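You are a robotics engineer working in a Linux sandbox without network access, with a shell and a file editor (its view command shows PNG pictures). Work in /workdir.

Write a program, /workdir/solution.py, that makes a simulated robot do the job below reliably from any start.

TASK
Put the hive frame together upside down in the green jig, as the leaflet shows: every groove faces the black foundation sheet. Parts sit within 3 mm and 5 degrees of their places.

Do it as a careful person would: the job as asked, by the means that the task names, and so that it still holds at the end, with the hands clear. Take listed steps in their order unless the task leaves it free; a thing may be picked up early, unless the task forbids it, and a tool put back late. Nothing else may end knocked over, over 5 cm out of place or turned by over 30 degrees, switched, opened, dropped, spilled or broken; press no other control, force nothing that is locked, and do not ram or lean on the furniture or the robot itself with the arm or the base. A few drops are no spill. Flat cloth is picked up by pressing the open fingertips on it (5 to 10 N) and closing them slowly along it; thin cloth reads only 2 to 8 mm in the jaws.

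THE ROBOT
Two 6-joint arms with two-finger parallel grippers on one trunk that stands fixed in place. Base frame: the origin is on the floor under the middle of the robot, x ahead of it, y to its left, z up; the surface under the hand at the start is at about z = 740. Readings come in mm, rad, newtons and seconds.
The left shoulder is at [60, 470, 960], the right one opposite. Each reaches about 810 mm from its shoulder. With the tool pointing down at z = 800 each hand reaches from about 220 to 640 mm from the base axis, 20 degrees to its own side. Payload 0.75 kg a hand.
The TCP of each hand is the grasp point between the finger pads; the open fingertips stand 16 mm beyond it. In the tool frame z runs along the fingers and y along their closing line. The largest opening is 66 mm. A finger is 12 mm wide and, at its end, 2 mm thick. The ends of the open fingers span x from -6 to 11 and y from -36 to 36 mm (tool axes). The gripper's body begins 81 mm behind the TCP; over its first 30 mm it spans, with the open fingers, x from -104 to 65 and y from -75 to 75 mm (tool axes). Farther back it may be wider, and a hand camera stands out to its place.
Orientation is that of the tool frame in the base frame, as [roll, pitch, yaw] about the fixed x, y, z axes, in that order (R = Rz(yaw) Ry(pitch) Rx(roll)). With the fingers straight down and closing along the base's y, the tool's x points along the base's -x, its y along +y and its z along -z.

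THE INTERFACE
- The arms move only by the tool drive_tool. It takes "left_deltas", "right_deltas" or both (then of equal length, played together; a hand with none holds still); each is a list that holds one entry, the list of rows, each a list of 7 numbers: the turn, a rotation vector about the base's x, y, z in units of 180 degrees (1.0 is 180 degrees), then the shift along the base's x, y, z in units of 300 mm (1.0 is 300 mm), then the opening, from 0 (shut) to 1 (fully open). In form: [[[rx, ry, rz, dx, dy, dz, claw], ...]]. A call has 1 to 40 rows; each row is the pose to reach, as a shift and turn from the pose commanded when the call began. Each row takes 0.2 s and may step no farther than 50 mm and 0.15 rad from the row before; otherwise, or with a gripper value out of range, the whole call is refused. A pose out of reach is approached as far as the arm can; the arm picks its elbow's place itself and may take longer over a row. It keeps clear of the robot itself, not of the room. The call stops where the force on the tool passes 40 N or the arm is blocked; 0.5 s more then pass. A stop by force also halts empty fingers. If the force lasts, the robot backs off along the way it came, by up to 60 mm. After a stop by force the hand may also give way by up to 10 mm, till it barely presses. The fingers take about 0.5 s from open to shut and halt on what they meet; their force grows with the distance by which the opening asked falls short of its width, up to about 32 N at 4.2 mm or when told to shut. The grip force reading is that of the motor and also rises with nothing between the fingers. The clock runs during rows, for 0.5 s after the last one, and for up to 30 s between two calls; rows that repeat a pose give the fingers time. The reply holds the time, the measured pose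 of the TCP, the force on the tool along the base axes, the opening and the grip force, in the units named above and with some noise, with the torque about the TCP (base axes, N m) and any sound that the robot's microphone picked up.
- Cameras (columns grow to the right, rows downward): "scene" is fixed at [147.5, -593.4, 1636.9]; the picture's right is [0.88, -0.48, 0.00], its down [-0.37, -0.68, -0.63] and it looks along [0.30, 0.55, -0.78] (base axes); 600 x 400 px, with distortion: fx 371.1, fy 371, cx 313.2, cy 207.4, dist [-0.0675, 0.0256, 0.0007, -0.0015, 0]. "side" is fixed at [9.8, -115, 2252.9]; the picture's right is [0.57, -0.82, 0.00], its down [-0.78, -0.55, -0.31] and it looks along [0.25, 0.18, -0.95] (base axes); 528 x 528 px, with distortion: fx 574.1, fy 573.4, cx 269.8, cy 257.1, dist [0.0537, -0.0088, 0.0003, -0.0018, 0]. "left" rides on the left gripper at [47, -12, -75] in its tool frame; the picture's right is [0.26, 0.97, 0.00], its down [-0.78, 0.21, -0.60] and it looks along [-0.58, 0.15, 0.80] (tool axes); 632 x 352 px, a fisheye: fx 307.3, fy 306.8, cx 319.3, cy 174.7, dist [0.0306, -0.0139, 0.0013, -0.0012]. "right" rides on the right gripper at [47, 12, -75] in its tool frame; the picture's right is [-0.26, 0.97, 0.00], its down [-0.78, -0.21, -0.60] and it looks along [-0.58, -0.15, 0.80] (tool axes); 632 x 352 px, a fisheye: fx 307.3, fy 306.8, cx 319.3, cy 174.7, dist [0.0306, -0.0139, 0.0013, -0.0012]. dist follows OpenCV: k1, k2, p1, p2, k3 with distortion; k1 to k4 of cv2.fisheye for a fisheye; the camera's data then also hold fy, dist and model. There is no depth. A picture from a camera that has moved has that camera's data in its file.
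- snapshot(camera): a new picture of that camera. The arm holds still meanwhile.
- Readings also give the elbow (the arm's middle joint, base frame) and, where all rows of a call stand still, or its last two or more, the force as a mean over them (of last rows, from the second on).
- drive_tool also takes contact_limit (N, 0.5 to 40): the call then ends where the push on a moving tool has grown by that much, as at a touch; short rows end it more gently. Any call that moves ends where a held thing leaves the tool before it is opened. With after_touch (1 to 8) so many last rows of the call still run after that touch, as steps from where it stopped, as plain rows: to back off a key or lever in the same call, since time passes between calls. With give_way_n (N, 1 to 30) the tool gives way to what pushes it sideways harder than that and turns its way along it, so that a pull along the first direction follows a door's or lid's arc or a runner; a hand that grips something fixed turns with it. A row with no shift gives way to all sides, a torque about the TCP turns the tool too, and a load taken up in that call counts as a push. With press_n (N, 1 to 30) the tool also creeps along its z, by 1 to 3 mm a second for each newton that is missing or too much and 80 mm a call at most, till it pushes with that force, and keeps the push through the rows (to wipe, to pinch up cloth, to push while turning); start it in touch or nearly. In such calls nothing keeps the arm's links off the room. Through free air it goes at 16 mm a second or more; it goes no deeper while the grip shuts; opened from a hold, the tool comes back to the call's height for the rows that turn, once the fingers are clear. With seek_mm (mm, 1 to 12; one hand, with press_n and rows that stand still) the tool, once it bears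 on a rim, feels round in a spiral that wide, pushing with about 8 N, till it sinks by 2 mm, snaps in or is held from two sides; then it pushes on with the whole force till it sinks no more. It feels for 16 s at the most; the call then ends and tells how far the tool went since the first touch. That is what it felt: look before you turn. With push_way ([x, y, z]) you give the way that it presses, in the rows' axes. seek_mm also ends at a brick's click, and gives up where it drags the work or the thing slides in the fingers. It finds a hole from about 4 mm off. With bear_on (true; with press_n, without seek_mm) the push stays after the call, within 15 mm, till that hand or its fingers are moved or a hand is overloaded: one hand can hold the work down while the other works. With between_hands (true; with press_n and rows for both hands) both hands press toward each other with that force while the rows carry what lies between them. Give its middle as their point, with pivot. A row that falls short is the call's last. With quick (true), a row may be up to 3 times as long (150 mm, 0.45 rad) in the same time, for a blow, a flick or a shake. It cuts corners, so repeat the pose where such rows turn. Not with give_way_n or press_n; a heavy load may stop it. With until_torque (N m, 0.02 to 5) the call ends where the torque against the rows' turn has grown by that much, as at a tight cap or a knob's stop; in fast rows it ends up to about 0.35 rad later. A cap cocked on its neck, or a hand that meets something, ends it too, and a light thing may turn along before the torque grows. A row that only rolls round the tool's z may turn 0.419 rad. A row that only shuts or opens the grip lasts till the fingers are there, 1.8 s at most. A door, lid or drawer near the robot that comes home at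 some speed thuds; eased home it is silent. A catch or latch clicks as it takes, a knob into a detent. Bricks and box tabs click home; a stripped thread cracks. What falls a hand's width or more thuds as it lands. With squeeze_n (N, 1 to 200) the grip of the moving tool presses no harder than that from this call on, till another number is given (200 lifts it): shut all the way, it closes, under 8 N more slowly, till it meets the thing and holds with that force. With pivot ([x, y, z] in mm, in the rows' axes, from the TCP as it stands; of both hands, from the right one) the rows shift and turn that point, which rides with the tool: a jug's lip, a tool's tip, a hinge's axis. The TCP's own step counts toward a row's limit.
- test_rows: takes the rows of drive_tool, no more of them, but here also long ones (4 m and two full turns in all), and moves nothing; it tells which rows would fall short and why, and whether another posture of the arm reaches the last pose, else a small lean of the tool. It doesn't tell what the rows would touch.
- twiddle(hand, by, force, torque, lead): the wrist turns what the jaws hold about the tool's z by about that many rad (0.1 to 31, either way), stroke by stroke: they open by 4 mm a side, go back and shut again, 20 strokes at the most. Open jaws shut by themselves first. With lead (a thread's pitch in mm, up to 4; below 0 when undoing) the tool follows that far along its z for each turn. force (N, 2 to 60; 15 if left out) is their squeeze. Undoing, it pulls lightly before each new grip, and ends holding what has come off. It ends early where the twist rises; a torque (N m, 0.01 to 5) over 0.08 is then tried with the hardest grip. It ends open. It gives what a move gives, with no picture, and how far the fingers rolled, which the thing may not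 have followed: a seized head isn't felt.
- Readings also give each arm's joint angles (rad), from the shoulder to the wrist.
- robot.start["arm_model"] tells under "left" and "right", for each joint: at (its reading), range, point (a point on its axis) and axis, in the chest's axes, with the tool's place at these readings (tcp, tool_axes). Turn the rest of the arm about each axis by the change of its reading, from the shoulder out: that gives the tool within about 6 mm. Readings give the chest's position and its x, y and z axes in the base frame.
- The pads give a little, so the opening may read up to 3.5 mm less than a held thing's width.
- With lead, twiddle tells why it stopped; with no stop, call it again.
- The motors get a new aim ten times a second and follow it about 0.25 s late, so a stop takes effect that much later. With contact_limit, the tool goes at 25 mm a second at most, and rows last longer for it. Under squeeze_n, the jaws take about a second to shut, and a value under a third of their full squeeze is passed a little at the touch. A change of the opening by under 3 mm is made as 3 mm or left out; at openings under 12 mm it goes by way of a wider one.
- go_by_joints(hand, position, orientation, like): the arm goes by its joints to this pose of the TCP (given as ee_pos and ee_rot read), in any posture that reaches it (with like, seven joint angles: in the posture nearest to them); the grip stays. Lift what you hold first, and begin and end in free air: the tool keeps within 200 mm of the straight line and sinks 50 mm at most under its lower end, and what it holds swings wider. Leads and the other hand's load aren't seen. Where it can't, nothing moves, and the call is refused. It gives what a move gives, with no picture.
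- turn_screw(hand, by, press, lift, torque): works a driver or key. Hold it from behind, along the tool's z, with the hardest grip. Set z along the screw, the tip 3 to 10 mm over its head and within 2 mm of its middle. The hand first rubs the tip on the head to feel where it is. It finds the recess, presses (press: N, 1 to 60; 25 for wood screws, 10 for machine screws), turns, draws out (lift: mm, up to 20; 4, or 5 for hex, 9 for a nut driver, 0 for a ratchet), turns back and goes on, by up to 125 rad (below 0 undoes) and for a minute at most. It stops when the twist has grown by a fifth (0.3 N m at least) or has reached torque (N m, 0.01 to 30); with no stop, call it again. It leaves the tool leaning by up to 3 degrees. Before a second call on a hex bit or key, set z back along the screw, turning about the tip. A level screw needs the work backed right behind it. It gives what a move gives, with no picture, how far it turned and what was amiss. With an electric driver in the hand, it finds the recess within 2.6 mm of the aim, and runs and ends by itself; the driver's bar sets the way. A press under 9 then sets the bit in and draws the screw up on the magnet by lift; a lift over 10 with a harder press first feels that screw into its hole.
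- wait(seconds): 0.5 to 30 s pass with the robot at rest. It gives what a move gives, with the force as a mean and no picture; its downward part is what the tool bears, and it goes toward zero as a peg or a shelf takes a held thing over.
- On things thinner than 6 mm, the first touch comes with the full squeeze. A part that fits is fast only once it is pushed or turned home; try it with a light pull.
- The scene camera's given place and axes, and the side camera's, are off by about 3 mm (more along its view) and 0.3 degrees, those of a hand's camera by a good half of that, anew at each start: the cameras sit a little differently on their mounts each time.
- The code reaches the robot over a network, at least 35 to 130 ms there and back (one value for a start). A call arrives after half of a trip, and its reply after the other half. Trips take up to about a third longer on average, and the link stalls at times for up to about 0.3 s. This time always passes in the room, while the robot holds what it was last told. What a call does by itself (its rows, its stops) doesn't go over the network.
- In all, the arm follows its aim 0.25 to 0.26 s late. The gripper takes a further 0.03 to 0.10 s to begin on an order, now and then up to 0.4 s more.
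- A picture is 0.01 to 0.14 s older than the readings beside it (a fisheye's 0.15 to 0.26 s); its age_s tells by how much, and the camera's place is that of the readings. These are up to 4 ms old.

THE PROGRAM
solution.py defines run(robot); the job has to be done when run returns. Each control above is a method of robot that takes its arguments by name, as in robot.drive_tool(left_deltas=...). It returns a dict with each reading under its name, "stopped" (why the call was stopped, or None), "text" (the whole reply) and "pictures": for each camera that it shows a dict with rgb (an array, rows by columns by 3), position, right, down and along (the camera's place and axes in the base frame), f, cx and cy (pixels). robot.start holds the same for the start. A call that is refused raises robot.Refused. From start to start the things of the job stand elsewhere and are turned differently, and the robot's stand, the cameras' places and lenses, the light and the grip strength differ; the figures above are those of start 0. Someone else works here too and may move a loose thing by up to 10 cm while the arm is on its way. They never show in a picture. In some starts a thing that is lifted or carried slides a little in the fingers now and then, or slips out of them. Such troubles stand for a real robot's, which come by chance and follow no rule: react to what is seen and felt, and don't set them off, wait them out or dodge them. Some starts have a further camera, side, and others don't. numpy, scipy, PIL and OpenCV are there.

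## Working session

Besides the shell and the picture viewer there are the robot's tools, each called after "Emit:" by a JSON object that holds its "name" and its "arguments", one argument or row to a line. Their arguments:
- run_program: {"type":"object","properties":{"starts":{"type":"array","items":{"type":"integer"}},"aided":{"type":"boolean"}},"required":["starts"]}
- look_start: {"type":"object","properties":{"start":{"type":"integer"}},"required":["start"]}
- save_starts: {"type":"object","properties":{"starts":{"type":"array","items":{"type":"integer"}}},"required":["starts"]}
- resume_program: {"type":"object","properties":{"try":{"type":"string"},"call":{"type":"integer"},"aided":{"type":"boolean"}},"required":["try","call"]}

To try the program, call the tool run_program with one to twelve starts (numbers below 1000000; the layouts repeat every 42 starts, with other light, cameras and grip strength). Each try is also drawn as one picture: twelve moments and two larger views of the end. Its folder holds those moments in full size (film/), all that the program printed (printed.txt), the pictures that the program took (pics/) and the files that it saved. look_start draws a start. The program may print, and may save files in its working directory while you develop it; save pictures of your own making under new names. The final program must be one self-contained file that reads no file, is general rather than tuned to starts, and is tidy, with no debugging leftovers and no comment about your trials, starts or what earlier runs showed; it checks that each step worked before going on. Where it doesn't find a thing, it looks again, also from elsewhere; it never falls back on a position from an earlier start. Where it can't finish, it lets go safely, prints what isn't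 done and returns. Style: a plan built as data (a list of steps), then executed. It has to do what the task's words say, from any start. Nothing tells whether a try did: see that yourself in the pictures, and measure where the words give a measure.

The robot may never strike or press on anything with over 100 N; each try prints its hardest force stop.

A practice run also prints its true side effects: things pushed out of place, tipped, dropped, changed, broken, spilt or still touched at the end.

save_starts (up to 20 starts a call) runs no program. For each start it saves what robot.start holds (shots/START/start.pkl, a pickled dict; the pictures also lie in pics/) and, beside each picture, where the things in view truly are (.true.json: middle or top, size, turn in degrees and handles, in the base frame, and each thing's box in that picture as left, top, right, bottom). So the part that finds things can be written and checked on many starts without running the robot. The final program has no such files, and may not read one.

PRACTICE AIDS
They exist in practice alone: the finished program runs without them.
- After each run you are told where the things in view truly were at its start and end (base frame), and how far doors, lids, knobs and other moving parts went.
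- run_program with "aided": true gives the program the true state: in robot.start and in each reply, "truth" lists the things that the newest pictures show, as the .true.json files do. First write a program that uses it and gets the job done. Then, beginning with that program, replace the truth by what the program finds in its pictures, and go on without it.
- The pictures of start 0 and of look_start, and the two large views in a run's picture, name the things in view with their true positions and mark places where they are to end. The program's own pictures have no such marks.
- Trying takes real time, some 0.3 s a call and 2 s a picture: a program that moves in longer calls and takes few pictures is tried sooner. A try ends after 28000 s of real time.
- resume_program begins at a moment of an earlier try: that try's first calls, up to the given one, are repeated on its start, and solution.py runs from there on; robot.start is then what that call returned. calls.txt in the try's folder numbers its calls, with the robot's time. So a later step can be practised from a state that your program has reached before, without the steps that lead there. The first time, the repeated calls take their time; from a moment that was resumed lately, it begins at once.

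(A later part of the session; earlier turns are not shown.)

```bash
cd /workdir; cp -r src dev/src_v9; cat src/a_geometry.py src/b_shapes.py
```

```text
"""Put a hive frame together upside down in its jig.

Models of the jig and the parts are fitted to the edges in the hand cameras' pictures. One Kalman filter keeps the
places of all things together with the errors of both arms. Grasps, hand-overs, views and paths are searched for
in that model, and the free hand watches each part go in. Lengths are in mm, angles in rad.
"""
import contextlib
import copy
import itertools
from collections import namedtuple
from operator import itemgetter

import cv2
import numpy as np
from scipy.ndimage import map_coordinates
from scipy.sparse.csgraph import dijkstra
from scipy.spatial import ConvexHull
from scipy.spatial.transform import Rotation

TABLE_Z = 740.0
UP = np.array([0.0, 0.0, 1.0])
X, Y, Z = range(3)
first = itemgetter(0)


class Setback(Exception):
    """A move did not work out; the step starts afresh from what the cameras show."""


# ---------------------------------------------------------------------------------------------------------------------
# Poses: 4 x 4 matrices, singly or in stacks. A twist is a rotation vector followed by a shift.

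def norm(v):
    return np.linalg.norm(v, axis=-1)


def unit(v):
    return v / (norm(v)[..., None] + 1e-12)


def shrunk(v, by):
    return unit(v) * max(norm(v) - by, 0)


def about(axis, angle):
    i, j = (axis + 1) % 3, (axis + 2) % 3
    R = np.zeros(np.shape(angle) + (3, 3))
    R[..., axis, axis] = 1
    R[..., i, i] = R[..., j, j] = np.cos(angle)
    R[..., j, i] = np.sin(angle)
    R[..., i, j] = -np.sin(angle)
    return R


def pose(p=(0, 0, 0), R=np.eye(3)):
    T = np.zeros(np.broadcast_shapes(np.shape(p)[:-1], np.shape(R)[:-2]) + (4, 4))
    T[..., :3, :3], T[..., :3, 3], T[..., 3, 3] = R, p, 1
    return T


def lift(height):
    return pose(np.multiply.outer(height, UP))


def inv(T):
    R = np.swapaxes(T[..., :3, :3], -1, -2)
    return pose(-(R @ T[..., :3, 3:])[..., 0], R)


def apply(T, points):
    return np.asarray(points, float) @ np.swapaxes(T[..., :3, :3], -1, -2) + T[..., None, :3, 3]


def twist(x):
    return pose(x[..., 3:], Rotation.from_rotvec(np.array(x[..., :3])).as_matrix())


def untwist(T):
    return np.concatenate([Rotation.from_matrix(T[..., :3, :3]).as_rotvec(), T[..., :3, 3]], -1)


def adjoint(T):
    R = T[:3, :3]
    return np.block([[R, np.zeros((3, 3))], [np.cross(T[:3, 3], R.T).T, R]])


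def frame_along(z, x):
    """Axes whose z runs along the given z and whose x leans toward the given x."""
    z = unit(np.asarray(z, float))
    y = unit(np.cross(z, x))
    return np.stack([np.cross(y, z), y, np.broadcast_to(z, y.shape)], -1)


def spread(turn, shift, at=np.eye(4)):
    """Covariance of a body's twist, from deviations along the axes of a frame given in the body."""
    A = adjoint(at)
    return A @ np.diag(np.r_[np.ones(3) * turn, np.ones(3) * shift] ** 2) @ A.T


def point_jacobian(points):
    """How points of a body move with its twist."""
    turn = np.cross(np.eye(3), points[:, None]).transpose(0, 2, 1)
    return np.concatenate([turn, np.broadcast_to(np.eye(3), turn.shape)], -1)


# ---------------------------------------------------------------------------------------------------------------------
# The arms

HANDS = ("left", "right")
OTHER = {"left": "right", "right": "left"}
SIGN = {"left": -1, "right": 1}
UPPER_ARM, FOREARM, HAND_LENGTH, FULL_OPENING = np.array([59.5, 0, 300]), 300.0, 199.7, 66.0
FINGERTIP = np.array([3.0, 0, 16])
STRAIGHT_ELBOW = np.arctan2(UPPER_ARM[X], UPPER_ARM[Z])
JOINT_LOW = np.array([-1.0, -1.2, STRAIGHT_ELBOW + 0.24, -2.9, 0.2, -2.9])
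JOINT_HIGH = np.array([2.2, 1.17, 2.7, 2.9, 1.95, 2.9])
JOINT_RESERVE = np.array([0.04, 0.025, 0.07, 0.04, 0.04, 0.04])


def shoulder(hand):
    return np.array([60.0, -470.0 * SIGN[hand], 960.0])


def forward(hand, q):
    """The tool's pose at the joint angles q."""
    s = SIGN[hand]
    upper = about(Z, s * q[..., 0]) @ about(Y, q[..., 1])
    fore = upper @ about(Y, q[..., 2])
    R = fore @ about(Z, s * q[..., 3]) @ about(Y, q[..., 4]) @ about(Z, s * q[..., 5])
    return pose(shoulder(hand) + upper @ UPPER_ARM + fore[..., Z] * FOREARM + R[..., Z] * HAND_LENGTH, R)


def inverse(hand, T, least_bend=0.0):
    """The joint angles, elbow up and wrist bent forward, that come nearest to the tool pose T."""
    s, upper = SIGN[hand], norm(UPPER_ARM)
    wrist = T[..., :3, 3] - HAND_LENGTH * T[..., :3, Z] - shoulder(hand)
    cosine = (norm(wrist) ** 2 - upper ** 2 - FOREARM ** 2) / (2 * upper * FOREARM)
    bend = np.arccos(np.clip(cosine, -1, np.cos(least_bend)))
    swing = np.arctan2(wrist[..., Y], wrist[..., X])
    lean = (np.arctan2(norm(wrist[..., :2]), wrist[..., Z]) - STRAIGHT_ELBOW
            - np.arctan2(FOREARM * np.sin(bend), upper + FOREARM * np.cos(bend)))
    M = about(Y, -(lean + bend + STRAIGHT_ELBOW)) @ about(Z, -swing) @ T[..., :3, :3]
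    return np.stack([s * swing, lean, bend + STRAIGHT_ELBOW, s * np.arctan2(M[..., 1, 2], M[..., 0, 2]),
                     np.arccos(np.clip(M[..., 2, 2], -1, 1)), s * np.arctan2(M[..., 2, 1], -M[..., 2, 0])], -1)


def strain(q):
    """A cost for postures near the joints' limits: steep in the reserve beyond them, infinite beyond that."""
    room = np.minimum(q - JOINT_LOW, JOINT_HIGH - q)
    near = np.clip(1 - room / [0.3, 0.15, 0.55, 0.3, 0.35, 0.3], 0, 1) ** 2 * [1, 1, 1.5, 1, 1, 1]
    beyond = np.maximum(-room / JOINT_RESERVE, 0)
    return np.where(beyond.max(-1) < 1, (near + 3 * beyond).sum(-1), np.inf)


def jacobian(hand, q):
    return untwist(inv(forward(hand, q)) @ forward(hand, q + 1e-5 * np.eye(6))).T * 1e5


def gravity_lever(hand, q):
    """The lever of the hand's weight on each joint, in forearm lengths."""
    heights = (forward(hand, q[..., None, :] + 1e-4 * np.eye(7, 6)) @ [0, 0, -100, 1])[..., Z]
    return (heights[..., 6:] - heights[..., :6]) * 1e4 / FOREARM


# ---------------------------------------------------------------------------------------------------------------------
# Balls (x, y, z, radius) stand in for the arms when clearances and lines of sight are worked out.

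BODY_BALLS = np.array(
    [(0, y, -89, 19) for y in (-60, -40, 40, 60)] + [(x, y, -90, 20) for x in (-21, 21) for y in (-25, 0, 25)]
    + [(50, y, -82, 18) for y in (-12, 12)] + [(-50, 0, -110, 18), (0, 0, -125, 36), (0, 0, -160, 44)]
    + [(x, y, z, 22) for x, z in ((-92, -106), (-98, -122), (-78, -120)) for y in (-6, 6)], float)


def finger_balls(opening):
    balls = []
    for z in (15, 10, 4, -3, -11, -20, -30, -41, -52, -64):
        taper = min(1.0, (17 - z) / 60)
        r = 1.5 + 10 * taper
        across = np.linspace(-3 - 21 * taper + r, 9 + 19 * taper - r, 3)
        balls += [(x, side * (opening / 2 + r), z, r) for x in across for side in (1, -1)]
    return np.array(balls)


def gripper_balls(opening):
    return np.vstack([finger_balls(opening), BODY_BALLS])


def moved(T, balls):
    centres = apply(T, balls[:, :3])
    return np.concatenate([centres, np.broadcast_to(balls[:, 3:], centres.shape[:-1] + (1,))], -1)


def arm_balls(hand, q, on_tool):
    """The given balls on the tool, and those of the arm's links, at the joint angles q."""
    T = forward(hand, q)
    wrist = T[..., :3, 3] - HAND_LENGTH * T[..., :3, Z]
    elbow = shoulder(hand) + about(Z, SIGN[hand] * q[..., 0]) @ about(Y, q[..., 1]) @ UPPER_ARM
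    centres = np.stack([wrist + (elbow - wrist) * t for t in np.linspace(0, 1, 6)]
                       + [elbow + (shoulder(hand) - elbow) * t for t in (0.2, 0.4)], -2)
    links = np.concatenate([centres, np.full(centres.shape[:-1] + (1,), 52.0)], -1)
    return np.concatenate([moved(T, on_tool), links], -2)


def box_distance(points, boxes):
    beyond = np.maximum(boxes[..., 0, :] - points, points - boxes[..., 1, :])
    return norm(np.maximum(beyond, 0)) + np.minimum(beyond.max(-1), 0)


def gaps(balls, solids):
    """Each ball's distance from a list of (pose, boxes), up to 40 mm."""
    gap = np.full(balls.shape[:-1], 40.0)
    for T, boxes in solids:
        local, r = (balls[..., :3] - T[:3, 3]) @ T[:3, :3], balls[..., 3]
        near = box_distance(local, np.array([boxes[:, 0].min(0), boxes[:, 1].max(0)])) - r < gap
        gap[near] = np.minimum(gap[near], box_distance(local[near][:, None], boxes).min(1) - r[near])
    return gap


def ball_gaps(balls, others):
    """Each ball's distance from the nearest of the others."""
    a, b = balls[..., :3], np.swapaxes(others[..., :3], -1, -2)
    square = (a * a).sum(-1)[..., None] + (b * b).sum(-2)[..., None, :] - 2 * a @ b
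    return (np.sqrt(np.maximum(square, 0)) - others[..., None, :, 3]).min(-1) - balls[..., 3]


def behind_balls(points, balls, margin=2.5):
    """Which points are hidden by the balls from an eye at the origin."""
    centres = balls[..., :3]
    along = unit(points) @ np.swapaxes(centres, -1, -2)
    inside = ((balls[..., 3] + margin) ** 2 - (centres * centres).sum(-1))[..., None, :] + along ** 2
    return ((inside > 0) & (along > 0) & (along - np.sqrt(np.maximum(inside, 0)) < norm(points)[..., None])).any(-1)


def behind_boxes(eyes, points, solids, spare=22.0):
    """Which points are hidden from which eyes by boxes that lie farther than `spare` in front of the point."""
    hidden = np.zeros((len(eyes), len(points)), bool)
    for T, boxes in solids:
        origin = apply(inv(T), eyes)[:, None]
        way = apply(inv(T), points) - origin + 1e-9
        for low, high in boxes:
            a, b = (low - origin) / way, (high - origin) / way
            enter, leave = np.minimum(a, b).max(-1), np.maximum(a, b).min(-1)
            hidden |= (enter < leave) & (leave > 0) & (enter < 1 - spare / norm(way))
    return hidden


# ---------------------------------------------------------------------------------------------------------------------
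# The things, each a union of convex pieces

GREEN, BROWN, PALE, DARK, WHITE, PALE_ON_WHITE = range(6)


class Shape:
    """A solid with points along its edges, for fitting to pictures, and boxes, for clearances."""

    def __init__(self, pieces, one_box=False, spacing=2.5):
        self.colours = np.array([colour for colour, _ in pieces])
        boxes = np.array([[corners.min(0), corners.max(0)] for _, corners in pieces])
        self.low, self.high = boxes[:, 0].min(0), boxes[:, 1].max(0)
        self.middle, self.size = (self.low + self.high) / 2, self.high - self.low
        self.thin_axis, self.wide_axis, self.long_axis = np.argsort(self.size)
        self.is_broad = self.size[self.wide_axis] > 100
        self.boxes = np.array([[self.low, self.high]]) if one_box else boxes
        faces, points, tangents = [], [], []
        for _, corners in pieces:
            planes = ConvexHull(corners).equations
            planes = planes[np.unique(np.round(planes, 4) + 0.0, axis=0, return_index=True)[1]]
            faces.append(planes)
            on = np.abs(corners @ planes[:, :3].T + planes[:, 3]) < 1e-4
            for i, j in itertools.combinations(range(len(corners)), 2):
                if (on[i] & on[j]).sum() >= 2:
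                    edge = corners[j] - corners[i]
                    count = max(1, round(norm(edge) / spacing))
                    points += [corners[i] + edge * (k + 0.5) / count for k in range(count)]
                    tangents += [unit(edge)] * count
        most = max(map(len, faces))
        self.planes = np.array([np.vstack([planes] + [planes[:1]] * (most - len(planes))) for planes in faces])
        self.points, self.tangents = self._true_edges(np.array(points), np.array(tangents))

    def _true_edges(self, points, tangents):
        """Leave out the seams where pieces meet in a flat face or inside the solid."""
        angles = (np.arange(36) + 0.37) * np.pi / 18
        circle = 0.12 * np.stack([np.cos(angles), np.sin(angles)])
        ring = points[:, None] + (frame_along(tangents, [0.31, 0.57, 0.76])[..., :2] @ circle).transpose(0, 2, 1)
        filled = np.zeros(ring.shape[:2], bool)
        for planes in self.planes:
            filled |= (ring @ planes[:, :3].T + planes[:, 3]).max(-1) < 0
        keep = np.flatnonzero((filled.sum(1) < 36) & (np.abs(filled.sum(1) - 18) > 1))
        keep = keep[np.sort(np.unique(np.round(points[keep] * 2) + 0.0, axis=0, return_index=True)[1])]
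        return points[keep], tangents[keep]

    def cast(self, origins, rays):
        """The distance along each ray to the solid, and the colour and normal of the face that it meets."""
        depth, colour, normal = np.full(len(rays), np.inf), np.full(len(rays), -1), np.zeros((len(rays), 3))
        origins, rays = np.broadcast_to(origins, rays.shape), rays + 1e-9
        a, b = (self.low - origins) / rays, (self.high - origins) / rays
        near = np.flatnonzero(np.maximum(a, b).min(1) > np.maximum(np.minimum(a, b).max(1), 0))
        planes, shape = self.planes.reshape(-1, 4), (len(near),) + self.planes.shape[:2]
        slope = (rays[near] @ planes[:, :3].T).reshape(shape)
        cross = -(origins[near] @ planes[:, :3].T + planes[:, 3]).reshape(shape) / slope
        entries = np.where(slope < 0, cross, -np.inf)
        enter = entries.max(2)
        enter[(enter > np.where(slope < 0, np.inf, cross).min(2)) | (enter < 0)] = np.inf
        row, piece = np.arange(len(near)), enter.argmin(1)
        depth[near], colour[near] = enter[row, piece], self.colours[piece]
        normal[near] = self.planes[piece, entries[row, piece].argmax(1), :3]
        return depth, colour, normal

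    def is_edge_on(self, T):
        """Whether little of the solid faces an eye in whose frame it has the pose T."""
        areas = 1 / self.size
        return np.abs(unit(inv(T)[:3, 3] - self.middle)) @ areas < 0.22 * areas.max()

    def grid(self, spacing):
        axes = [np.linspace(a, b, int(np.ceil((b - a) / spacing)) + 1) for a, b in zip(self.low, self.high)]
        return np.array(list(itertools.product(*axes)))


def cast(scene, rays, origins=np.zeros((1, 3))):
    """The first of a list of (shape, pose) that each ray meets: distance, colour, normal and its index."""
    depth, normal = np.full(len(rays), np.inf), np.zeros((len(rays), 3))
    colour, index = np.full(len(rays), -1), np.full(len(rays), -1)
    for k, (shape, T) in enumerate(scene):
        d, c, n = shape.cast(apply(inv(T), origins), rays @ T[:3, :3])
        hit = d < depth
        depth[hit], colour[hit], normal[hit], index[hit] = d[hit], c[hit], n[hit] @ T[:3, :3].T, k
    return depth, colour, normal, index


def box(xs, ys, zs):
    return np.array(list(itertools.product(xs, ys, zs)), float)


def prism(xz, ys):
    return np.array([(x, y, z) for x, z in xz for y in ys], float)


def mirrored(corners, *axes):
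    copies = [corners]
    for axis in axes:
        copies += [c * (1 - 2 * np.eye(3)[axis]) for c in copies]
    return copies


def painted(colour, pieces):
    return [(colour, corners) for corners in pieces]


PLATE_HEIGHT, POST_HEIGHT, SLOT_X, STOP_HEIGHT, STOP_X = 14.0, 53.5, 97.8, 13.7, 121.3
LUG_HEIGHT, NOTCH_Z, END_HEIGHT, SHEET_Z = 9.5, 149.5, 159.0, 12.5


def jig_shape():
    """Origin in the middle of the plate's top, x along it."""
    pieces = [(GREEN, box((-150, 150), (-50, 50), (-PLATE_HEIGHT, 0)))]
    for back, front, tip in ((80.25, 92.25, 89.4), (115.3, 103.4, 106.2)):
        post = np.vstack([box((back, front), (14.6, 27.8), (0,)), box((back, tip), (16.1, 27.8), (POST_HEIGHT,)),
                          [(front, 14.6, 47), (front, 27.8, 47), (back, 14.6, 47)]])
        pieces += painted(BROWN, mirrored(post, X, Y))
    stop = prism([(STOP_X, 0), (132.8, 0), (132.8, STOP_HEIGHT), (123.4, STOP_HEIGHT), (STOP_X, 8)], (-14.5, 14.5))
    return Shape(pieces + painted(BROWN, mirrored(stop, X)))


def top_bar_shape():
    """Lying as in the jig, the groove on top."""
    pieces = [box((-92.5, 92.5), (-13.5, 13.5), (0, SHEET_Z))]
    pieces += mirrored(box((-92.5, 92.5), (2.6, 13.5), (SHEET_Z, 18.7)), Y)
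    pieces += mirrored(box((92.5, 103.4), (-10.6, 10.6), (0, LUG_HEIGHT)), X)
    pieces += mirrored(box((103.4, 120.65), (-13.5, 13.5), (0, LUG_HEIGHT)), X)
    return Shape(painted(PALE, pieces), one_box=True)


def bottom_bar_shape():
    """Lying as in the jig, the groove underneath."""
    pieces = [box((-92.2, 92.2), (-12.6, 12.6), (4.7, 9.5))] + mirrored(box((-92.2, 92.2), (2.8, 12.6), (0, 4.7)), Y)
    pieces += mirrored(box((92.2, 103.1), (-9.4, 9.4), (4.7, 9.5)), X)
    pieces += mirrored(box((92.2, 103.1), (2.8, 9.4), (0, 4.7)), X, Y)
    return Shape(painted(PALE, pieces), one_box=True)


def end_bar_shape():
    """Standing on its fork, x across its width, the groove on the -y face."""
    faces = (-4.8, 4.8)
    outlines = [[(13.2, 0), (17.5, 0), (17.5, LUG_HEIGHT), (11.3, LUG_HEIGHT), (11.3, 3.5)],
                [(2.1, LUG_HEIGHT), (17.5, LUG_HEIGHT), (17.5, 58.3), (14.2, 66), (2.1, 66)],
                [(2.1, 66), (14.2, 66), (14.2, NOTCH_Z), (5.4, NOTCH_Z), (2.1, 143.3)],
                [(9.9, NOTCH_Z), (14.2, NOTCH_Z), (14.2, END_HEIGHT), (11.6, END_HEIGHT), (9.9, 155.5)]]
    pieces = [half for outline in outlines for half in mirrored(prism(outline, faces), X)]
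    return Shape(painted(PALE, pieces + [box((-5.4, 5.4), (-1.7, 4.8), (LUG_HEIGHT, NOTCH_Z))]), one_box=True)


def sheet_shape():
    """Standing on a long edge, along x."""
    half = [(91.6, 0), (95.5, 3.9), (95.5, 137.1), (91.6, 141)]
    return Shape([(DARK, prism(half + [(-x, z) for x, z in half], (-1.5, 1.5)))])


def rest_shape():
    rails = mirrored(box((67.5, 76), (-48.6, 48.6), (8.7, 20)), X)
    return Shape(painted(BROWN, [box((-90, 90), (-55, 55), (0, 8.7))] + rails))


def rack_shape():
    pieces = [box((-100, 100), (-60, 60), (0, 10))]
    for side in (1, -1):
        pieces += mirrored(box((35, 65), (-30 + side * 5.2, -30 + side * 8.6), (10, 40)), X)
        pieces += mirrored(box((51.2, 62.2), (35 + side * 3, 35 + side * 9), (10, 41)), X)
    return Shape(painted(BROWN, pieces))


def leaflet_shape():
    """The leaning panel, from its foot up along z."""
    shape = Shape([(WHITE, box((-210, 210), (0, 4), (0, 304)))], spacing=8)
    shape.boxes = shape.boxes + [(-10, -6, 0), (10, 100, 10)]
    return shape


SHAPES = {"jig": jig_shape(), "leaflet": leaflet_shape(), "rest": rest_shape(), "rack": rack_shape(),
          "top bar": top_bar_shape(), "bottom bar": bottom_bar_shape(), "sheet": sheet_shape()}
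END_BARS = ("end bar A", "end bar B")
SHAPES.update(dict.fromkeys(END_BARS, end_bar_shape()))

# Things that are looked for together, each with its pose over the table in the group's frame.
GROUPS = {
    "jig": {"jig": lift(PLATE_HEIGHT)},
    "leaflet": {"leaflet": pose(R=about(X, -0.51))},
    "rest": {"rest": pose(), "top bar": pose((0, -30, 20)), "bottom bar": pose((0, 30, 20))},
    "rack": {"rack": pose(), "end bar A": pose((-50, -30, 10)), "end bar B": pose((50, -30, 10)),
             "sheet": pose((0, 35, 10))},
}

# Where the parts belong, in the jig's frame.
PLACES = {"top bar": pose(), "sheet": lift(SHEET_Z), "bottom bar": lift(NOTCH_Z),
          "end bar A": pose((SLOT_X, 0, 0), about(Z, -np.pi / 2)),
          "end bar B": pose((-SLOT_X, 0, 0), about(Z, np.pi / 2))}

# The table, the robot's stand and trunk and the neighbouring work place; then the room that unseen things may take up.
FURNITURE = (np.eye(4), np.array([[(-2000, -2000, 0), (2000, 2000, TABLE_Z)], [(-900, -900, 0), (195, 900, 840)],
                                  [(-900, -220, 0), (50, 220, 1600)], [(0, -2000, 0), (2000, -585, 860)],
                                  [(0, -2000, 0), (2000, -495, 765)]], float))
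UNSEEN = (np.eye(4), np.array([[(290, -700, 0), (2000, 600, 915)], [(640, -700, 0), (2000, 600, 1010)]], float))


def turned(shape, axis, angle=np.pi):
    """A turn of a part about its middle."""
    return pose(shape.middle) @ pose(R=about(axis, angle)) @ pose(-shape.middle)


def rolled(shape, angle):
    return turned(shape, shape.long_axis, angle)


def lying_poses(shape):
    """The ways in which a part may lie on the table, but for a half turn about its length."""
    axes = np.eye(3)
    return [lift(shape.size[up] / 2) @ pose(R=frame_along(axes[up], axes[shape.long_axis]).T) @ pose(-shape.middle)
            for up in (shape.thin_axis, shape.wide_axis) if shape.size[up] < 1.6 * shape.size.min()]


FINGER_ROOM = 15.0
BAR_SKEWS = (0, -0.1, 0.1, -0.2, 0.2, -0.3, 0.3)
Grasps = namedtuple("Grasps", "tool width cost")
Kind = namedtuple("Kind", "grasps symmetries tips gate caught drops rolls skews groove")
Groove = namedtuple("Groove", "facing half_length")


def pick_out(rows, which):
    return type(rows)(*(column[which] for column in rows))


def grasp_set(shape, pinches, weight):
    """Tool poses on a part from (closing axis, width, cost, contact points). Shallow and lopsided grips cost more."""
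    sets = []
    for axis, width, least, contacts in pinches:
        sides = frame_along(np.eye(3)[axis], np.eye(3)[(axis + 1) % 3]) @ about(Z, np.arange(36) * np.pi / 18)
        turns = np.concatenate([sides @ about(X, np.pi / 2), sides @ about(X, -np.pi / 2)])
        opened = gripper_balls(width + FINGER_ROOM)
        for contact, (short, cost) in itertools.product(contacts, ((2, 0), (8, 0.15), (13, 0.8), (15, 1.8))):
            T = pose(contact, turns) @ lift(-short)
            gap = gaps(moved(T, opened), [(np.eye(4), shape.boxes)])
            T = T[(gap.min(1) > 2) & (gap[:, -len(BODY_BALLS):].min(1) > 10)]
            cost += least + weight * (norm(contact - shape.middle) / 60) ** 2
            sets.append((T, np.full(len(T), width), np.full(len(T), cost)))
    return Grasps(*map(np.concatenate, zip(*sets)))


def part_kind(name, pinches, weight, symmetry_axes, **rest):
    symmetries = [np.eye(4)] + [turned(SHAPES[name], axis) for axis in symmetry_axes]
    return Kind(grasp_set(SHAPES[name], pinches, weight), symmetries, **rest)


# tips: the points that go in first. gate: the height over the seat at which they enter. caught: the height from which
# the part slides home by itself. drops, rolls: how high and how aslant it may be let go where the hand can't do better.
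# skews: how aslant the fingers may take it.
KINDS = {
    "top bar": part_kind(
        "top bar", [(Y, 27.0, 0, [(x, 0, 12) for x in range(-75, 76, 15)]),
                    (Z, 18.7, 0, [(x, 0, 9.4) for x in range(-60, 61, 30)])], 0.8, [Z],
        tips=np.array([(-105, 0, 0), (105, 0, 0.0)]), gate=POST_HEIGHT, caught=40,
        drops=(0, 6, 12, 18, 26, 34, 41, 47, 53), rolls=(0, -0.09, 0.09, -0.13, 0.13), skews=BAR_SKEWS,
        groove=Groove(UP, 80)),
    "bottom bar": part_kind(
        "bottom bar", [(Y, 25.2, 0, [(x, 0, 5) for x in range(-75, 76, 15)]),
                       (Z, 9.5, 0, [(x, 0, 4.8) for x in range(-60, 61, 30)])], 0.5, [Z],
        tips=np.array([(-98, 0, 0), (98, 0, 0.0)]), gate=END_HEIGHT - NOTCH_Z, caught=4.5,
        drops=(0,), rolls=(0, -0.05, 0.05, -0.09, 0.09), skews=BAR_SKEWS, groove=Groove(-UP, 80)),
    "sheet": part_kind(
        "sheet", [(Y, 3.0, 0, [(x, 0, z) for x in (-82, -66, -45, -22, 0, 22, 45, 66, 82) for z in (13, 128)]
                   + [(x, 0, z) for x in (-82, 82) for z in (30, 50, 70.5, 91, 111)])], 0.4, [X, Y, Z],
        tips=np.array([(-94, 0, 0), (94, 0, 0.0)]), gate=END_HEIGHT - SHEET_Z, caught=70,
        drops=(0, 12, 24, 36, 50, 70, 90, 110), rolls=(0,), skews=(0, -0.08, 0.08), groove=None),
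}
KINDS.update(dict.fromkeys(END_BARS, part_kind(
    END_BARS[0], [(Y, 9.6, 0, [(0, 0, z) for z in range(26, 140, 16)]),
                  (X, 28.4, 0.6, [(0, 0, z) for z in range(80, 141, 20)]),
                  (X, 35.0, 0.6, [(0, 0, 22), (0, 0, 42)])], 0.15, [],
    tips=np.array([(-12, 0, 0), (12, 0, 0.0)]), gate=POST_HEIGHT, caught=4.5,
    drops=(0,), rolls=(0, -0.015, 0.015), skews=BAR_SKEWS, groove=Groove(np.array([0, -1.0, 0]), 55))))
```

```bash
cd /workdir; cat src/c_vision.py src/d_belief.py
```

```text
# ---------------------------------------------------------------------------------------------------------------------
# Pictures

CLIPPED = 236


def sigmoid(x):
    return 1 / (1 + np.exp(-np.clip(x, -30, 30)))


def sample(image, uv):
    """The image's values at the pixel positions uv."""
    flat = uv.reshape(len(uv), -1, 2).astype(np.float32)
    values = cv2.remap(image, flat[..., 0], flat[..., 1], cv2.INTER_LINEAR, borderMode=cv2.BORDER_REPLICATE)
    return values.reshape(uv.shape[:-1] + image.shape[2:])


class Lens:
    def __init__(self, data):
        self.size = np.array(data["rgb"].shape[1::-1])
        self.focal, self.centre = np.array([data["f"], data["fy"]]), np.array([data["cx"], data["cy"]])
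        self.k, self.fisheye = np.array(data["dist"], float), data["model"] == "fisheye"

    def project(self, points):
        k = self.k
        if self.fisheye:
            r = norm(points[..., :2]) + 1e-9
            angle = np.minimum(np.arctan2(r, points[..., Z]), 1.5)
            flat = points[..., :2] * (angle * np.polyval(np.r_[k[3::-1], 1], angle ** 2) / r)[..., None]
        else:
            x, y = (np.clip(points[..., i] / np.maximum(points[..., Z], 1e-3), -1.5, 1.5) for i in (X, Y))
            r2 = x * x + y * y
            gain = 1 + r2 * (k[0] + r2 * (k[1] + r2 * k[4]))
            flat = np.stack([x * gain + 2 * k[2] * x * y + k[3] * (r2 + 2 * x * x),
                             y * gain + k[2] * (r2 + 2 * y * y) + 2 * k[3] * x * y], -1)
        return flat * self.focal + self.centre

    def rays(self, uv):
        flat = (uv - self.centre) / self.focal
        if self.fisheye:
            angle = r = norm(flat) + 1e-9
            for _ in range(5):
                angle = r / np.polyval(np.r_[self.k[3::-1], 1], angle ** 2)
            return np.concatenate([flat * (np.sin(angle) / r)[..., None], np.cos(angle)[..., None]], -1)
        rays = np.concatenate([flat, np.ones(flat.shape[:-1] + (1,))], -1)
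        for _ in range(8):
            rays[..., :2] += (uv - self.project(rays)) / self.focal
        return unit(rays)

    def shows(self, uv, border=4):
        return ((uv > border) & (uv < self.size - 1 - border)).all(-1)

    def pixels(self, step):
        return np.stack(np.meshgrid(*(np.arange(step // 2, n, step) for n in self.size)), -1)


def camera_pose(data):
    U, _, V = np.linalg.svd(np.array([data["right"], data["down"], data["along"]]).T)
    return pose(data["position"], U @ V)


class View:
    """A lens and the balls, in the camera's frame, that stand in its way."""

    def __init__(self, lens, balls):
        self.lens, self.balls = lens, balls

    def sees(self, points, scene=()):
        """Which points, given in the camera's frame, are in plain view."""
        seen = self.lens.shows(self.lens.project(points)) & (points[:, Z] > 5)
        seen[seen] = ~behind_balls(points[seen], self.balls)
        seen[seen] = cast(scene, unit(points[seen]))[0] > norm(points[seen]) - 0.4
        return seen


class Picture(View):
    """An image with a map for each colour, judged against the grey of the table."""

    # In the shade, pale wood may look brown and brown wood dark; the dark sheet may shine brownish or plain grey.
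    # In full light pale wood looks white, which is of no help in front of the leaflet.
    LOOKS_LIKE = np.float32([[1, 0, 0, 0, 0, 0], [0, 1, 0.45, 0.25, 0, 0.45], [0, 0, 1, 0, 0, 1], [0, 0.3, 0, 1, 0, 0],
                             [0, 0, 0, 0, 1, -0.42]])

    def __init__(self, data, camera, balls, grey=None):
        super().__init__(Lens(data), balls)
        self.smooth = cv2.GaussianBlur(data["rgb"].astype(np.float32), (0, 0), 0.65)
        red, green, blue = np.moveaxis(np.log(self.smooth + 6), -1, 0)
        tones = np.stack([red - green, green - blue, green], -1)
        self.grey = self._table_grey(tones, camera, grey)
        redder, yellower, lighter = np.moveaxis(tones - self.grey, -1, 0)
        clipped = sigmoid((self.smooth[..., 0] - CLIPPED) / 4)
        green = sigmoid((-redder - 0.17) / 0.04) * sigmoid((yellower - 0.1) / 0.05) * (1 - clipped)
        brown = (np.maximum(sigmoid((redder - 0.4 * yellower - 0.075) / 0.02), clipped)
                 * sigmoid((yellower - 0.285) / 0.025) * sigmoid((lighter + 1.5) / 0.15))
        rest = (1 - green) * (1 - brown)
        pale = rest * np.maximum(sigmoid((yellower - 0.13) / 0.03) * sigmoid((lighter + 0.9 * yellower + 0.4) / 0.08),
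                                 np.maximum(sigmoid((lighter - 0.42) / 0.05), clipped))
        dark = (rest - pale) * sigmoid((-lighter - 0.62) / 0.1)
        white = rest * np.maximum(sigmoid((lighter - 0.3) / 0.06), clipped) * sigmoid((0.22 - yellower) / 0.04)
        self.colours = np.stack([green, brown, pale, dark, white], -1).astype(np.float32)
        self.maps = np.maximum(self.colours @ self.LOOKS_LIKE, 0)
        self.maps[..., DARK] += 0.32 * (rest - pale - dark)

    def _table_grey(self, tones, camera, before):
        """The commonest dull tone among the pixels that look at the table."""
        uv = self.lens.pixels(5).reshape(-1, 2)
        rays = self.lens.rays(uv)
        down = rays @ camera[:3, :3].T
        depth = (TABLE_Z - camera[Z, 3]) / np.minimum(down[:, Z], -1e-3)
        x, y, _ = (camera[:3, 3] + down * depth[:, None]).T
        uv = uv[(x > 220) & (x < 700) & (np.abs(y) < 520) & ~behind_balls(rays * depth[:, None], self.balls, 6)]
        colours = self.smooth[uv[:, 1], uv[:, 0]]
        tones = tones[uv[:, 1], uv[:, 0]][(colours.min(1) > 45) & (colours.max(1) < 235)]
        grey = np.array([0.04, 0.04, 4.8]) if before is None else before
        for radius in (0.2, 0.15, 0.1, 0.08, 0.06) if before is None else (0.06, 0.05):
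            like = (norm(tones[:, :2] - grey[:2]) < radius) & ((before is None) | (np.abs(tones[:, 2] - grey[2]) < 0.4))
            if like.sum() > 150:
                grey = np.median(tones[like], 0)
        return grey


# ---------------------------------------------------------------------------------------------------------------------
# Fitting a shape to a picture. Poses are those of the thing in the camera's frame.

Outline = namedtuple("Outline", "points outward colour crease narrow length")
Fit = namedtuple("Fit", "pose information pull noise seen matched filled")
PALE_BLOOM = 0.3


def outline(view, shape, T, others):
    """The shape's edges in view, with their outward directions in the picture and the colours on either side."""
    lens, scene = view.lens, [(shape, T)] + others
    seen = view.sees(apply(T, shape.points), scene)
    points = shape.points[seen]
    uv = lens.project(apply(T, points))
    along = lens.project(apply(T, points + shape.tangents[seen])) - uv
    outward = unit(along)[:, ::-1] * [1, -1]
    (_, colour_a, normal_a, thing_a), (_, colour_b, normal_b, thing_b) = (
        cast(scene, lens.rays(uv + side * outward)) for side in (-0.9, 0.9))
    swapped = thing_a != 0
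    outward[swapped] *= -1
    deeper = cast(scene[:1], lens.rays(uv - 3.2 * outward))[2]
    narrow = (deeper * np.where(swapped[:, None], normal_b, normal_a)).sum(1) < 0.9
    crease = colour_a == colour_b
    keep = ((thing_a == 0) | (thing_b == 0)) & (norm(along) > 0.15) & ~(crease & ((normal_a * normal_b).sum(1) > 0.9))
    colour, against = np.where(swapped, [colour_b, colour_a], [colour_a, colour_b])
    colour[(colour == PALE) & (against == WHITE)] = PALE_ON_WHITE
    return pick_out(Outline(points, outward, colour, crease, narrow, np.minimum(norm(along), 1)), keep)


def too_few(edges):
    return edges.length[~edges.crease].sum() < 12


def edge_jacobian(lens, T, edges):
    """How far the edges move outward in the picture with the thing's twist."""
    seen = apply(T, edges.points)
    by_point = np.stack([lens.project(seen + 0.01 * axis) - lens.project(seen) for axis in T[:3, :3].T], -1) * 100
    return np.einsum("ni,nij->nj", edges.outward, by_point @ point_jacobian(edges.points))


def edge_profiles(picture, edges, T, reach):
    """Across each edge point: offsets, how much each looks like that edge, and whether its colour lies inside."""
    steps = np.arange(-reach - 3, reach + 3.01, 0.5)
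    line = picture.lens.project(apply(T, edges.points))[:, None] + steps[:, None] * edges.outward[:, None]
    beside = edges.outward[:, None, ::-1] * [1, -1]
    strips = [sample(picture.smooth, line + k * beside) for k in (-1, 0, 1)]
    profile = sum(strips) / 3
    slope = np.pad(norm(profile[:, 2:] - profile[:, :-2]), ((0, 0), (1, 1)))
    own = sample(picture.maps, line)[np.arange(len(line)), :, edges.colour]
    inner, outer = (own[:, :-12] + own[:, 2:-10]) / 2, (own[:, 10:-2] + own[:, 12:]) / 2
    possible = np.minimum(inner / 0.4, 1)
    likely = np.maximum(~edges.crease[:, None] * (inner - outer), 0.5 * possible)
    before, here, after = slope[:, 4:-8], slope[:, 6:-6], slope[:, 8:-4]
    peak = (here >= slope[:, 5:-7]) & (here > slope[:, 7:-5]) & (here > 4)
    parallel = here ** 2 / (here ** 2 + norm(strips[2] - strips[0])[:, 6:-6] ** 2 + 1e-6)
    offsets = steps[6:-6] + np.clip(0.5 * (before - after) / np.minimum(before - 2 * here + after, -1e-3), -0.5, 0.5)
    offsets -= PALE_BLOOM * (~edges.crease & (edges.colour == PALE))[:, None]
    return offsets, peak * likely * parallel * here / (here + 10), possible[:, 2 * reach]


def find_edges(picture, edges, T, reach):
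    """For each edge point: the offset to the picture's edge, the trust in it, and whether its colour lies inside."""
    offsets, scores, inside = edge_profiles(picture, edges, T, reach)
    scores = scores * np.exp(-0.5 * (offsets / reach) ** 2)
    best = np.arange(len(scores)), scores.argmax(1)
    return offsets[best], np.where(scores[best] > 0.13, scores[best], 0), inside


def climb(score, mean, scatter, to_pixels, finest, rng):
    """The point, in standard deviations, that best weighs a score against its own size, by ever narrower sampling."""
    for _ in range(7):
        width = np.sqrt(((to_pixels @ scatter) ** 2).sum(1).mean())
        if width < finest:
            break
        tries = mean + np.vstack([np.zeros(6), rng.normal(size=(500, 6)) @ scatter.T])
        best = tries[np.argsort((tries ** 2).sum(1) / 2 - score(tries, width))[:24]]
        mean = best[:8].mean(0)
        scatter = np.linalg.cholesky(1.3 * np.cov(best.T) + 0.04 * scatter @ scatter.T)
    return mean


def fit_by_colour(picture, edges, guess, root, rng):
    """Where the outline best has the thing's colour inside and not outside."""
    rim = pick_out(edges, rng.permutation(np.flatnonzero(~edges.crease))[:160])

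    def score(tries, width):
        blur = float(np.clip(0.35 * width, 1, 8))
        maps = cv2.GaussianBlur(picture.maps, (0, 0), blur)
        uv = picture.lens.project(apply(guess @ twist(tries @ root.T), rim.points))
        contrast = sample(maps, uv - (1.5 + blur) * rim.outward) - sample(maps, uv + (1.5 + blur) * rim.outward)
        return 60 * (contrast[:, np.arange(len(rim.colour)), rim.colour] * picture.lens.shows(uv)).mean(1)

    return climb(score, np.zeros(6), 1.4 * np.eye(6), edge_jacobian(picture.lens, guess, rim) @ root, 2.0, rng)


def fit_by_edges(picture, edges, guess, root, start, rng):
    """Where, within a few pixels of the start, most of the thing's edges lie on edges of the picture."""
    edges = pick_out(edges, rng.permutation(len(edges.points))[:320])
    T = guess @ twist(root @ start)
    offsets, scores, _ = edge_profiles(picture, edges, T, 8)
    scores *= (edges.length * np.where(edges.narrow & ~edges.crease, 0.5, 1))[:, None]
    to_pixels = edge_jacobian(picture.lens, T, edges) @ root
    shifts = np.arange(-10, 10.01, 0.5)

    def score(tries, width):
        table = (scores[..., None] * np.exp(-0.5 * ((offsets[..., None] - shifts) / max(0.6, 0.4 * width)) ** 2)).max(1)
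        index = np.clip(np.round(2 * (tries - start) @ to_pixels.T + 20), 0, 40).astype(int)
        return 100 * table[np.arange(len(table)), index].sum(1) / edges.length.sum()

    scatter = np.linalg.inv(np.eye(6) / 1.5 ** 2 + to_pixels.T @ to_pixels / len(to_pixels) / 1.6 ** 2)
    return climb(score, start, np.linalg.cholesky(scatter), to_pixels, 0.45, rng)


def edge_information(lens, T, edges, weight, offset):
    """What offsets of the edges tell about the twist, given that the whole outline may look a bit wide or narrow."""
    J = np.column_stack([edge_jacobian(lens, T, edges), ~edges.crease, offset])
    sums = J.T @ (J * (weight * edges.length * np.where(edges.narrow, 0.4, 1))[:, None])
    sums -= np.outer(sums[6], sums[6]) / (sums[6, 6] + 1 / 0.3 ** 2)
    return sums[:6, :6], sums[:6, 7]


def fit_noise(T, edges):
    """The part of a fit's error that more edge points don't average out."""
    centre = edges.points.mean(0)
    sight = centre - inv(T)[:3, 3]
    return spread(0.003, 0.1 + norm(sight) * np.array([0.0006, 0.0006, 0.004]),
                  pose(centre, frame_along(sight, [0.31, 0.57, 0.76])))


def fit_shape(picture, shape, guess, covariance, others, rng):
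    """Fit the shape near the guessed pose. None if too little of it is in view."""
    covariance = covariance + spread(1e-4, 0.02)
    root, prior = np.linalg.cholesky(covariance), np.linalg.inv(covariance)
    edges = outline(picture, shape, guess, others)
    if too_few(edges):
        return None
    start = fit_by_colour(picture, edges, guess, root, rng)
    if start.any():
        edges = outline(picture, shape, guess @ twist(root @ start), others)
        if too_few(edges):
            return None
    T = guess @ twist(root @ fit_by_edges(picture, edges, guess, root, start, rng))
    for reach in (3, 3, 2, 2, 2):
        offset, trust, inside = find_edges(picture, edges, T, reach)
        weight = trust / (1 + (4 * offset / reach) ** 2) ** 2 * (2 / reach) ** 2
        information, pull = edge_information(picture.lens, T, edges, weight, offset)
        step = np.linalg.solve(information + prior, pull - prior @ untwist(inv(guess) @ T))
        T, pull = T @ twist(step), pull - information @ step
    offset, trust, inside = find_edges(picture, edges, T, 3)
    matched = (trust > 0) & (offset < 1.2) & (offset > np.where(edges.narrow, -3.5, -1.2))
    beside = picture.lens.project(apply(T, edges.points))[:, None] + edges.outward[:, None] * [[-2], [2]]
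    rim = edges.length * ~edges.crease * (sample(picture.smooth, beside).min((1, 2)) < CLIPPED)
    if rim.sum() < 10:
        return None
    seen = rim.sum()
    return Fit(T, information, pull, fit_noise(T, edges), seen, matched @ rim / seen, inside @ rim / seen)


def surprise(fit, guess, covariance):
    """The squared distance, in standard deviations, between a fit and the guess."""
    H = fit.information
    pull = fit.pull - H @ untwist(inv(fit.pose) @ guess)
    return pull @ np.linalg.pinv(H + H @ (covariance + fit.noise) @ H, 1e-12, hermitian=True) @ pull


def groove_evidence(picture, shape, groove, T, others):
    """Above zero if the picture shows the groove on the face where the pose T has it, below if on the other."""
    along = np.eye(3)[shape.long_axis]
    across = np.cross(along, groove.facing)
    for side in (1, -1):
        face = side * groove.facing
        line = shape.middle + face * (shape.size / 2 + 0.1) + np.outer(
            np.linspace(-groove.half_length, groove.half_length, 30), along)
        line, normal, sideways = apply(T, line), T[:3, :3] @ face, T[:3, :3] @ across
        strips = line[:, None] + np.outer([-7, -1.5, 0, 1.5, 7], sideways)
        uv = picture.lens.project(strips)
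        seen = picture.sees(strips.reshape(-1, 3), others).reshape(-1, 5).all(1)
        seen &= (unit(line) @ normal < -0.3) & (norm(uv[:, 0] - uv[:, 4]) > 10)
        if seen.sum() >= 6:
            blue = sample(picture.smooth, uv[seen])[..., 2]
            contrast = np.median(np.log((blue[:, [0, 4]].min(1) + 6) / (blue[:, 1:4].min(1) + 6)))
            plain = -0.4 if np.median(blue) > CLIPPED else -0.8
            return side * np.interp(contrast, (-0.15, -0.08, 0.04, 0.1, 0.2), (0, plain, plain, 0, 1))
    return 0.0


def colour_marks(members):
    """Sets of (points, colour, weight) where a group of (shape, pose) shows a colour or, weighted below 0, doesn't."""
    marks, flat = [], []
    for shape, T in members:
        grid, size = shape.grid(12) - shape.middle, shape.size
        if np.ptp(apply(T, grid)[:, Z]) < 100:
            flat.append((shape, T))
            continue
        rim = grid[(np.abs(grid) > size / 2 - 1)[:, size > 20].any(1)]
        marks += [(apply(T, rim * (1 + side * (size > 20) / size) + shape.middle), shape.colours[0], weight)
                  for side, weight in ((-20, 0.6), (28, -0.5))]
    if flat:
        corners = np.vstack([apply(T, shape.grid(1e3)) for shape, T in flat])
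        low, high = corners.min(0) - 15, corners.max(0) + 15
        step = max(5.0, np.sqrt((high - low)[:2].prod() / 900))
        above = box(np.arange(low[X], high[X], step), np.arange(low[Y], high[Y], step), (500,))
        depth, colour, _, _ = cast(flat, np.tile(-UP, (len(above), 1)), above)
        level = min(20.0, corners[:, Z].max()) * 0.7
        for c in set(colour) - {-1}:
            marks += [(above[colour == c] - np.outer(depth[colour == c], UP), c, 1.0),
                      (above[colour != c] * [1, 1, 0] + level * UP, c, -1.0)]
    return marks


class Evidence:
    """The colours that (picture, camera) views show at points over the table, but for what the known things explain."""

    CELL = 5.0

    def __init__(self, views, known, centre=(575, 0), reach=(375, 640)):
        self.xs, self.ys = (np.arange(c - r, c + r, self.CELL) for c, r in zip(centre, reach))
        self.layers, self.views = {}, []
        for picture, camera in views:
            uv = picture.lens.pixels(4)
            rays = picture.lens.rays(uv.reshape(-1, 2))
            explained = cast([(shape, inv(camera) @ T) for shape, T in known], rays)[1]
            masks = [~behind_balls(rays * 2000, picture.balls)] + [~np.isin(explained, (c, WHITE)) for c in range(5)]
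            masks = np.column_stack(masks).reshape(*uv.shape[:2], 6).astype(np.float32)
            masks = cv2.resize(cv2.erode(masks, np.ones((2, 2))), tuple(picture.lens.size))
            self.views.append((picture.lens, inv(camera), masks[..., 0].copy(), picture.colours * masks[..., 1:]))

    def layer(self, z):
        if z not in self.layers:
            points, total, seen_by = box(self.xs, self.ys, (TABLE_Z + z,)), 0, 0.3
            for lens, to_camera, free, maps in self.views:
                local = apply(to_camera, points).reshape(len(self.xs), len(self.ys), 3)
                uv = lens.project(local)
                seen = (lens.shows(uv) * (local[..., Z] > 5) * sample(free, uv))[..., None]
                total, seen_by = total + seen * sample(maps, uv), seen_by + seen
            self.layers[z] = (total / seen_by).astype(np.float32)
        return self.layers[z]

    def find_standing(self, members, yaws):
        """The place on the table that best fits a group of (shape, pose), after its score of up to 1."""
        marks, rows, columns = colour_marks(members), len(self.xs), len(self.ys)
        size = int(max(norm(points[:, :2]).max() for points, _, _ in marks) / self.CELL) + 2
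        scores = np.zeros((len(yaws), rows, columns), np.float32)
        for points, c, weight in marks:
            points = points[np.linspace(0, len(points) - 1, min(len(points), 110)).astype(int)]
            heights = np.where(points[:, Z] < 30, np.round(points[:, Z] / 10) * 10, np.round(points[:, Z] / 20) * 20)
            padded = {z: np.pad(self.layer(z)[..., c], size) * np.float32(weight / len(points)) for z in set(heights)}
            for score, yaw in zip(scores, yaws):
                cells = np.round((points @ about(Z, yaw).T)[:, :2] / self.CELL).astype(int) + size
                for (i, j), z in zip(cells, heights):
                    score += padded[z][i:i + rows, j:j + columns]
        k, i, j = np.unravel_index(scores.argmax(), scores.shape)
        return (scores.max() / sum(max(weight, 0) for _, _, weight in marks),
                pose((self.xs[i], self.ys[j], TABLE_Z), about(Z, yaws[k])))

    def find_fallen(self, shape, rng):
        """Poses of any kind that fit a part by its colour, the best first. Low ones near the middle are preferred."""
        heights, corner = np.arange(0, 220, self.CELL), np.array([self.xs[0], self.ys[0], TABLE_Z])
        volume = np.stack([self.layer(z)[..., shape.colours[0]] for z in heights], -1)
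        centre = np.array([self.xs.mean(), self.ys.mean()])
        size, grid = shape.size, shape.grid(14) - shape.middle
        inner = np.unique(grid * (size > size.min()), axis=0) * (1 - 10 / size)
        sides = size > size.min() if shape.is_broad else size < size.max()
        outer = np.vstack([(inner + np.eye(3)[axis] * (side * (size[axis] / 2 + 9) - inner))[::len(inner) // 12]
                           for axis in np.flatnonzero(sides) for side in (1, -1)])

        def score(T):
            inside, outside = (map_coordinates(volume, (apply(T, points) - corner).T / self.CELL, order=1).mean(0)
                               for points in (inner, outer))
            aloft = apply(T, shape.grid(1e3) - shape.middle)[..., Z].min(1) - TABLE_Z
            unlikely = np.maximum(0.003 * aloft, -0.02 * aloft) + 0.0004 * norm(T[:, :2, 3] - centre)
            return inside - 0.8 * outside - unlikely

        for _ in range(4):
            chances = volume.ravel().astype(float) ** 4 + 1e-12
            seeds = np.unravel_index(rng.choice(volume.size, 30000, p=chances / chances.sum()), volume.shape)
            T = pose(corner + self.CELL * np.column_stack(seeds), Rotation.random(30000, random_state=rng).as_matrix())
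            for keep, shift in zip((300, 150, 60, 40, 20, 10, 5, 5), (20, 16, 12, 8, 6, 4, 2, 1)):
                best = T[np.argsort(-score(T))[:keep]]
                steps = rng.normal(size=(4000, 6)) * shift * np.repeat([0.012, 1], 3) * (rng.random((4000, 6)) < 0.5)
                T = np.vstack([best, best[rng.integers(keep, size=4000)] @ twist(steps)])
            T = T[score(T).argmax()]
            yield T @ pose(-shape.middle)
            for i, j, _ in np.round((apply(T, inner) - corner) / self.CELL).astype(int):
                volume[max(i - 3, 0):i + 4, max(j - 3, 0):j + 4] = 0


def ways_round(shape, T):
    """The poses that a search by colour can't tell from T, each with the covariance of a fit near it."""
    if shape.is_broad:
        return [(T, spread(0.06, 5, pose(shape.middle)))]
    covariance = spread(np.where(np.arange(3) == shape.long_axis, 0.22, 0.04), 5, pose(shape.middle))
    return [(T @ rolled(shape, roll) @ turned(shape, shape.thin_axis, end_over_end), covariance)
            for roll in np.arange(8) * np.pi / 4 for end_over_end in (0, np.pi)]


def merit(views, shape, guess, covariance, known, rng):
    """How well, up to 1, a shape near the guessed pose fits the edges in the views; and its pose in the best view."""
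    fits = [(camera, fit_shape(picture, shape, inv(camera) @ guess, covariance,
                               [(other, inv(camera) @ T) for other, T in known], rng)) for picture, camera in views]
    fits = [(fit.seen * fit.matched * fit.filled, fit.seen, camera @ fit.pose) for camera, fit in fits if fit]
    fitting, seen, poses = zip((0, 30, guess), *fits)
    return sum(fitting) / sum(seen), poses[np.argmax(fitting)]


def best_way_round(views, shape, T, known, rng):
    """The merit and the pose of the way round, near T, in which a part best fits the views."""
    return max((merit(views, shape, *way, known, rng) for way in ways_round(shape, T)), key=first)

# ---------------------------------------------------------------------------------------------------------------------
# What is known: a Kalman filter over the arms' errors, the cameras' mounts and the things' poses

class Belief:
    """Each frame hangs on a parent (or the room) by a fixed pose and an uncertain twist."""

    WOBBLE = spread(0.003, 0.5)

    def __init__(self, frames):
        names = [(hand, part) for hand in HANDS for part in ("offset", "sag")] + list(HANDS) + list(frames)
        self.slot = {name: slice(6 * k, 6 * k + 6) for k, name in enumerate(names)}
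        self.x, self.P = np.zeros(6 * len(names)), np.zeros((6 * len(names),) * 2)
        self.anchor, self.joints = {}, {}
        for hand in HANDS:
            self.loosen((hand, "offset"), np.diag([0.025, 0.025, 0.03, 0.04, 0.04, 0.04]) ** 2)
            self.loosen((hand, "sag"), np.diag([0, 0.005, 0.008, 0.02, 0.02, 0]) ** 2)
            self.reset(hand, np.eye(4), self.WOBBLE)

    def reset(self, name, T, covariance, parent=None):
        slot = self.slot[name]
        self.anchor[name] = (parent, T)
        self.x[slot] = self.P[slot] = self.P[:, slot] = 0
        self.loosen(name, covariance)

    def loosen(self, name, covariance):
        self.P[self.slot[name], self.slot[name]] += covariance

    def set_joints(self, hand, q):
        """Take new readings; the part of the arm's error that has no model is forgotten as the arm moves."""
        travel = norm(q - self.joints.get(hand, q))
        keep, slot = np.exp(-travel / 0.5), self.slot[hand]
        self.joints[hand] = q
        self.x[slot] *= keep
        self.P[slot] *= keep
        self.P[:, slot] *= keep
        self.loosen(hand, (1 - keep ** 2) * self.WOBBLE)

    def joint_error(self, hand, q):
        return self.x[self.slot[hand, "offset"]] + self.x[self.slot[hand, "sag"]] * gravity_lever(hand, q)

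    def true_joints(self, hand):
        return self.joints[hand] + self.joint_error(hand, self.joints[hand])

    def joints_for(self, hand, T):
        """The true joint angles that put the tool at T."""
        return inverse(hand, T @ inv(twist(self.x[self.slot[hand]])))

    def frame(self, name):
        """A frame's pose, and how its twist depends on the state."""
        T, B = np.eye(4), np.zeros((6, len(self.x)))
        if name is None:
            return T, B
        parent, local = self.anchor[name]
        if name in HANDS:
            q = self.true_joints(name)
            T, J = forward(name, q), jacobian(name, q)
            B[:, self.slot[name, "offset"]], B[:, self.slot[name, "sag"]] = J, J * gravity_lever(name, q)
        else:
            T, B = self.frame(parent)
        local = local @ twist(self.x[self.slot[name]])
        B = adjoint(inv(local)) @ B
        B[:, self.slot[name]] += np.eye(6)
        return T @ local, B

    def pose(self, name):
        return self.frame(name)[0]

    def _between(self, base, name):
        (base_pose, base_B), (T, B) = self.frame(base), self.frame(name)
        T = inv(base_pose) @ T
        return T, B - adjoint(inv(T)) @ base_B

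    def relative(self, base, name):
        """The pose of one frame in another, and the covariance of its twist."""
        T, B = self._between(base, name)
        return T, B @ self.P @ B.T

    def doubt(self, base, name, points):
        """Covariances, along the room's axes, of where points of one frame lie relative to another."""
        J = self.pose(name)[:3, :3] @ point_jacobian(points)
        return J @ self.relative(base, name)[1] @ J.transpose(0, 2, 1)

    def hang(self, name, parent):
        """Let a frame ride on another parent from now on."""
        T, B = self._between(parent, name)
        change = np.eye(len(self.x))
        change[self.slot[name]] = B
        self.P = change @ self.P @ change.T
        self.anchor[name], self.x[self.slot[name]] = (parent, T), 0

    def shift(self, name, change):
        """Move a frame by a known amount, given in its own axes."""
        parent, local = self.anchor[name]
        slot, A = self.slot[name], adjoint(inv(change))
        self.anchor[name] = (parent, local @ twist(self.x[slot]) @ change)
        self.x[slot] = 0
        self.P[slot] = A @ self.P[slot]
        self.P[:, slot] = self.P[:, slot] @ A.T

    def update(self, base, name, measured, information, pull=np.zeros(6), noise=np.zeros((6, 6))):
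        """Take in a measurement of one frame's pose in another."""
        before = self.x.copy()
        for _ in range(3):
            T, B = self._between(base, name)
            miss = untwist(inv(measured) @ T) + B @ (before - self.x)
            gain = self.P @ B.T @ np.linalg.inv(np.eye(6) + information @ (B @ self.P @ B.T + noise))
            self.x = before + gain @ (pull - information @ miss)
        self.P -= gain @ information @ B @ self.P
        self.P = (self.P + self.P.T) / 2
```

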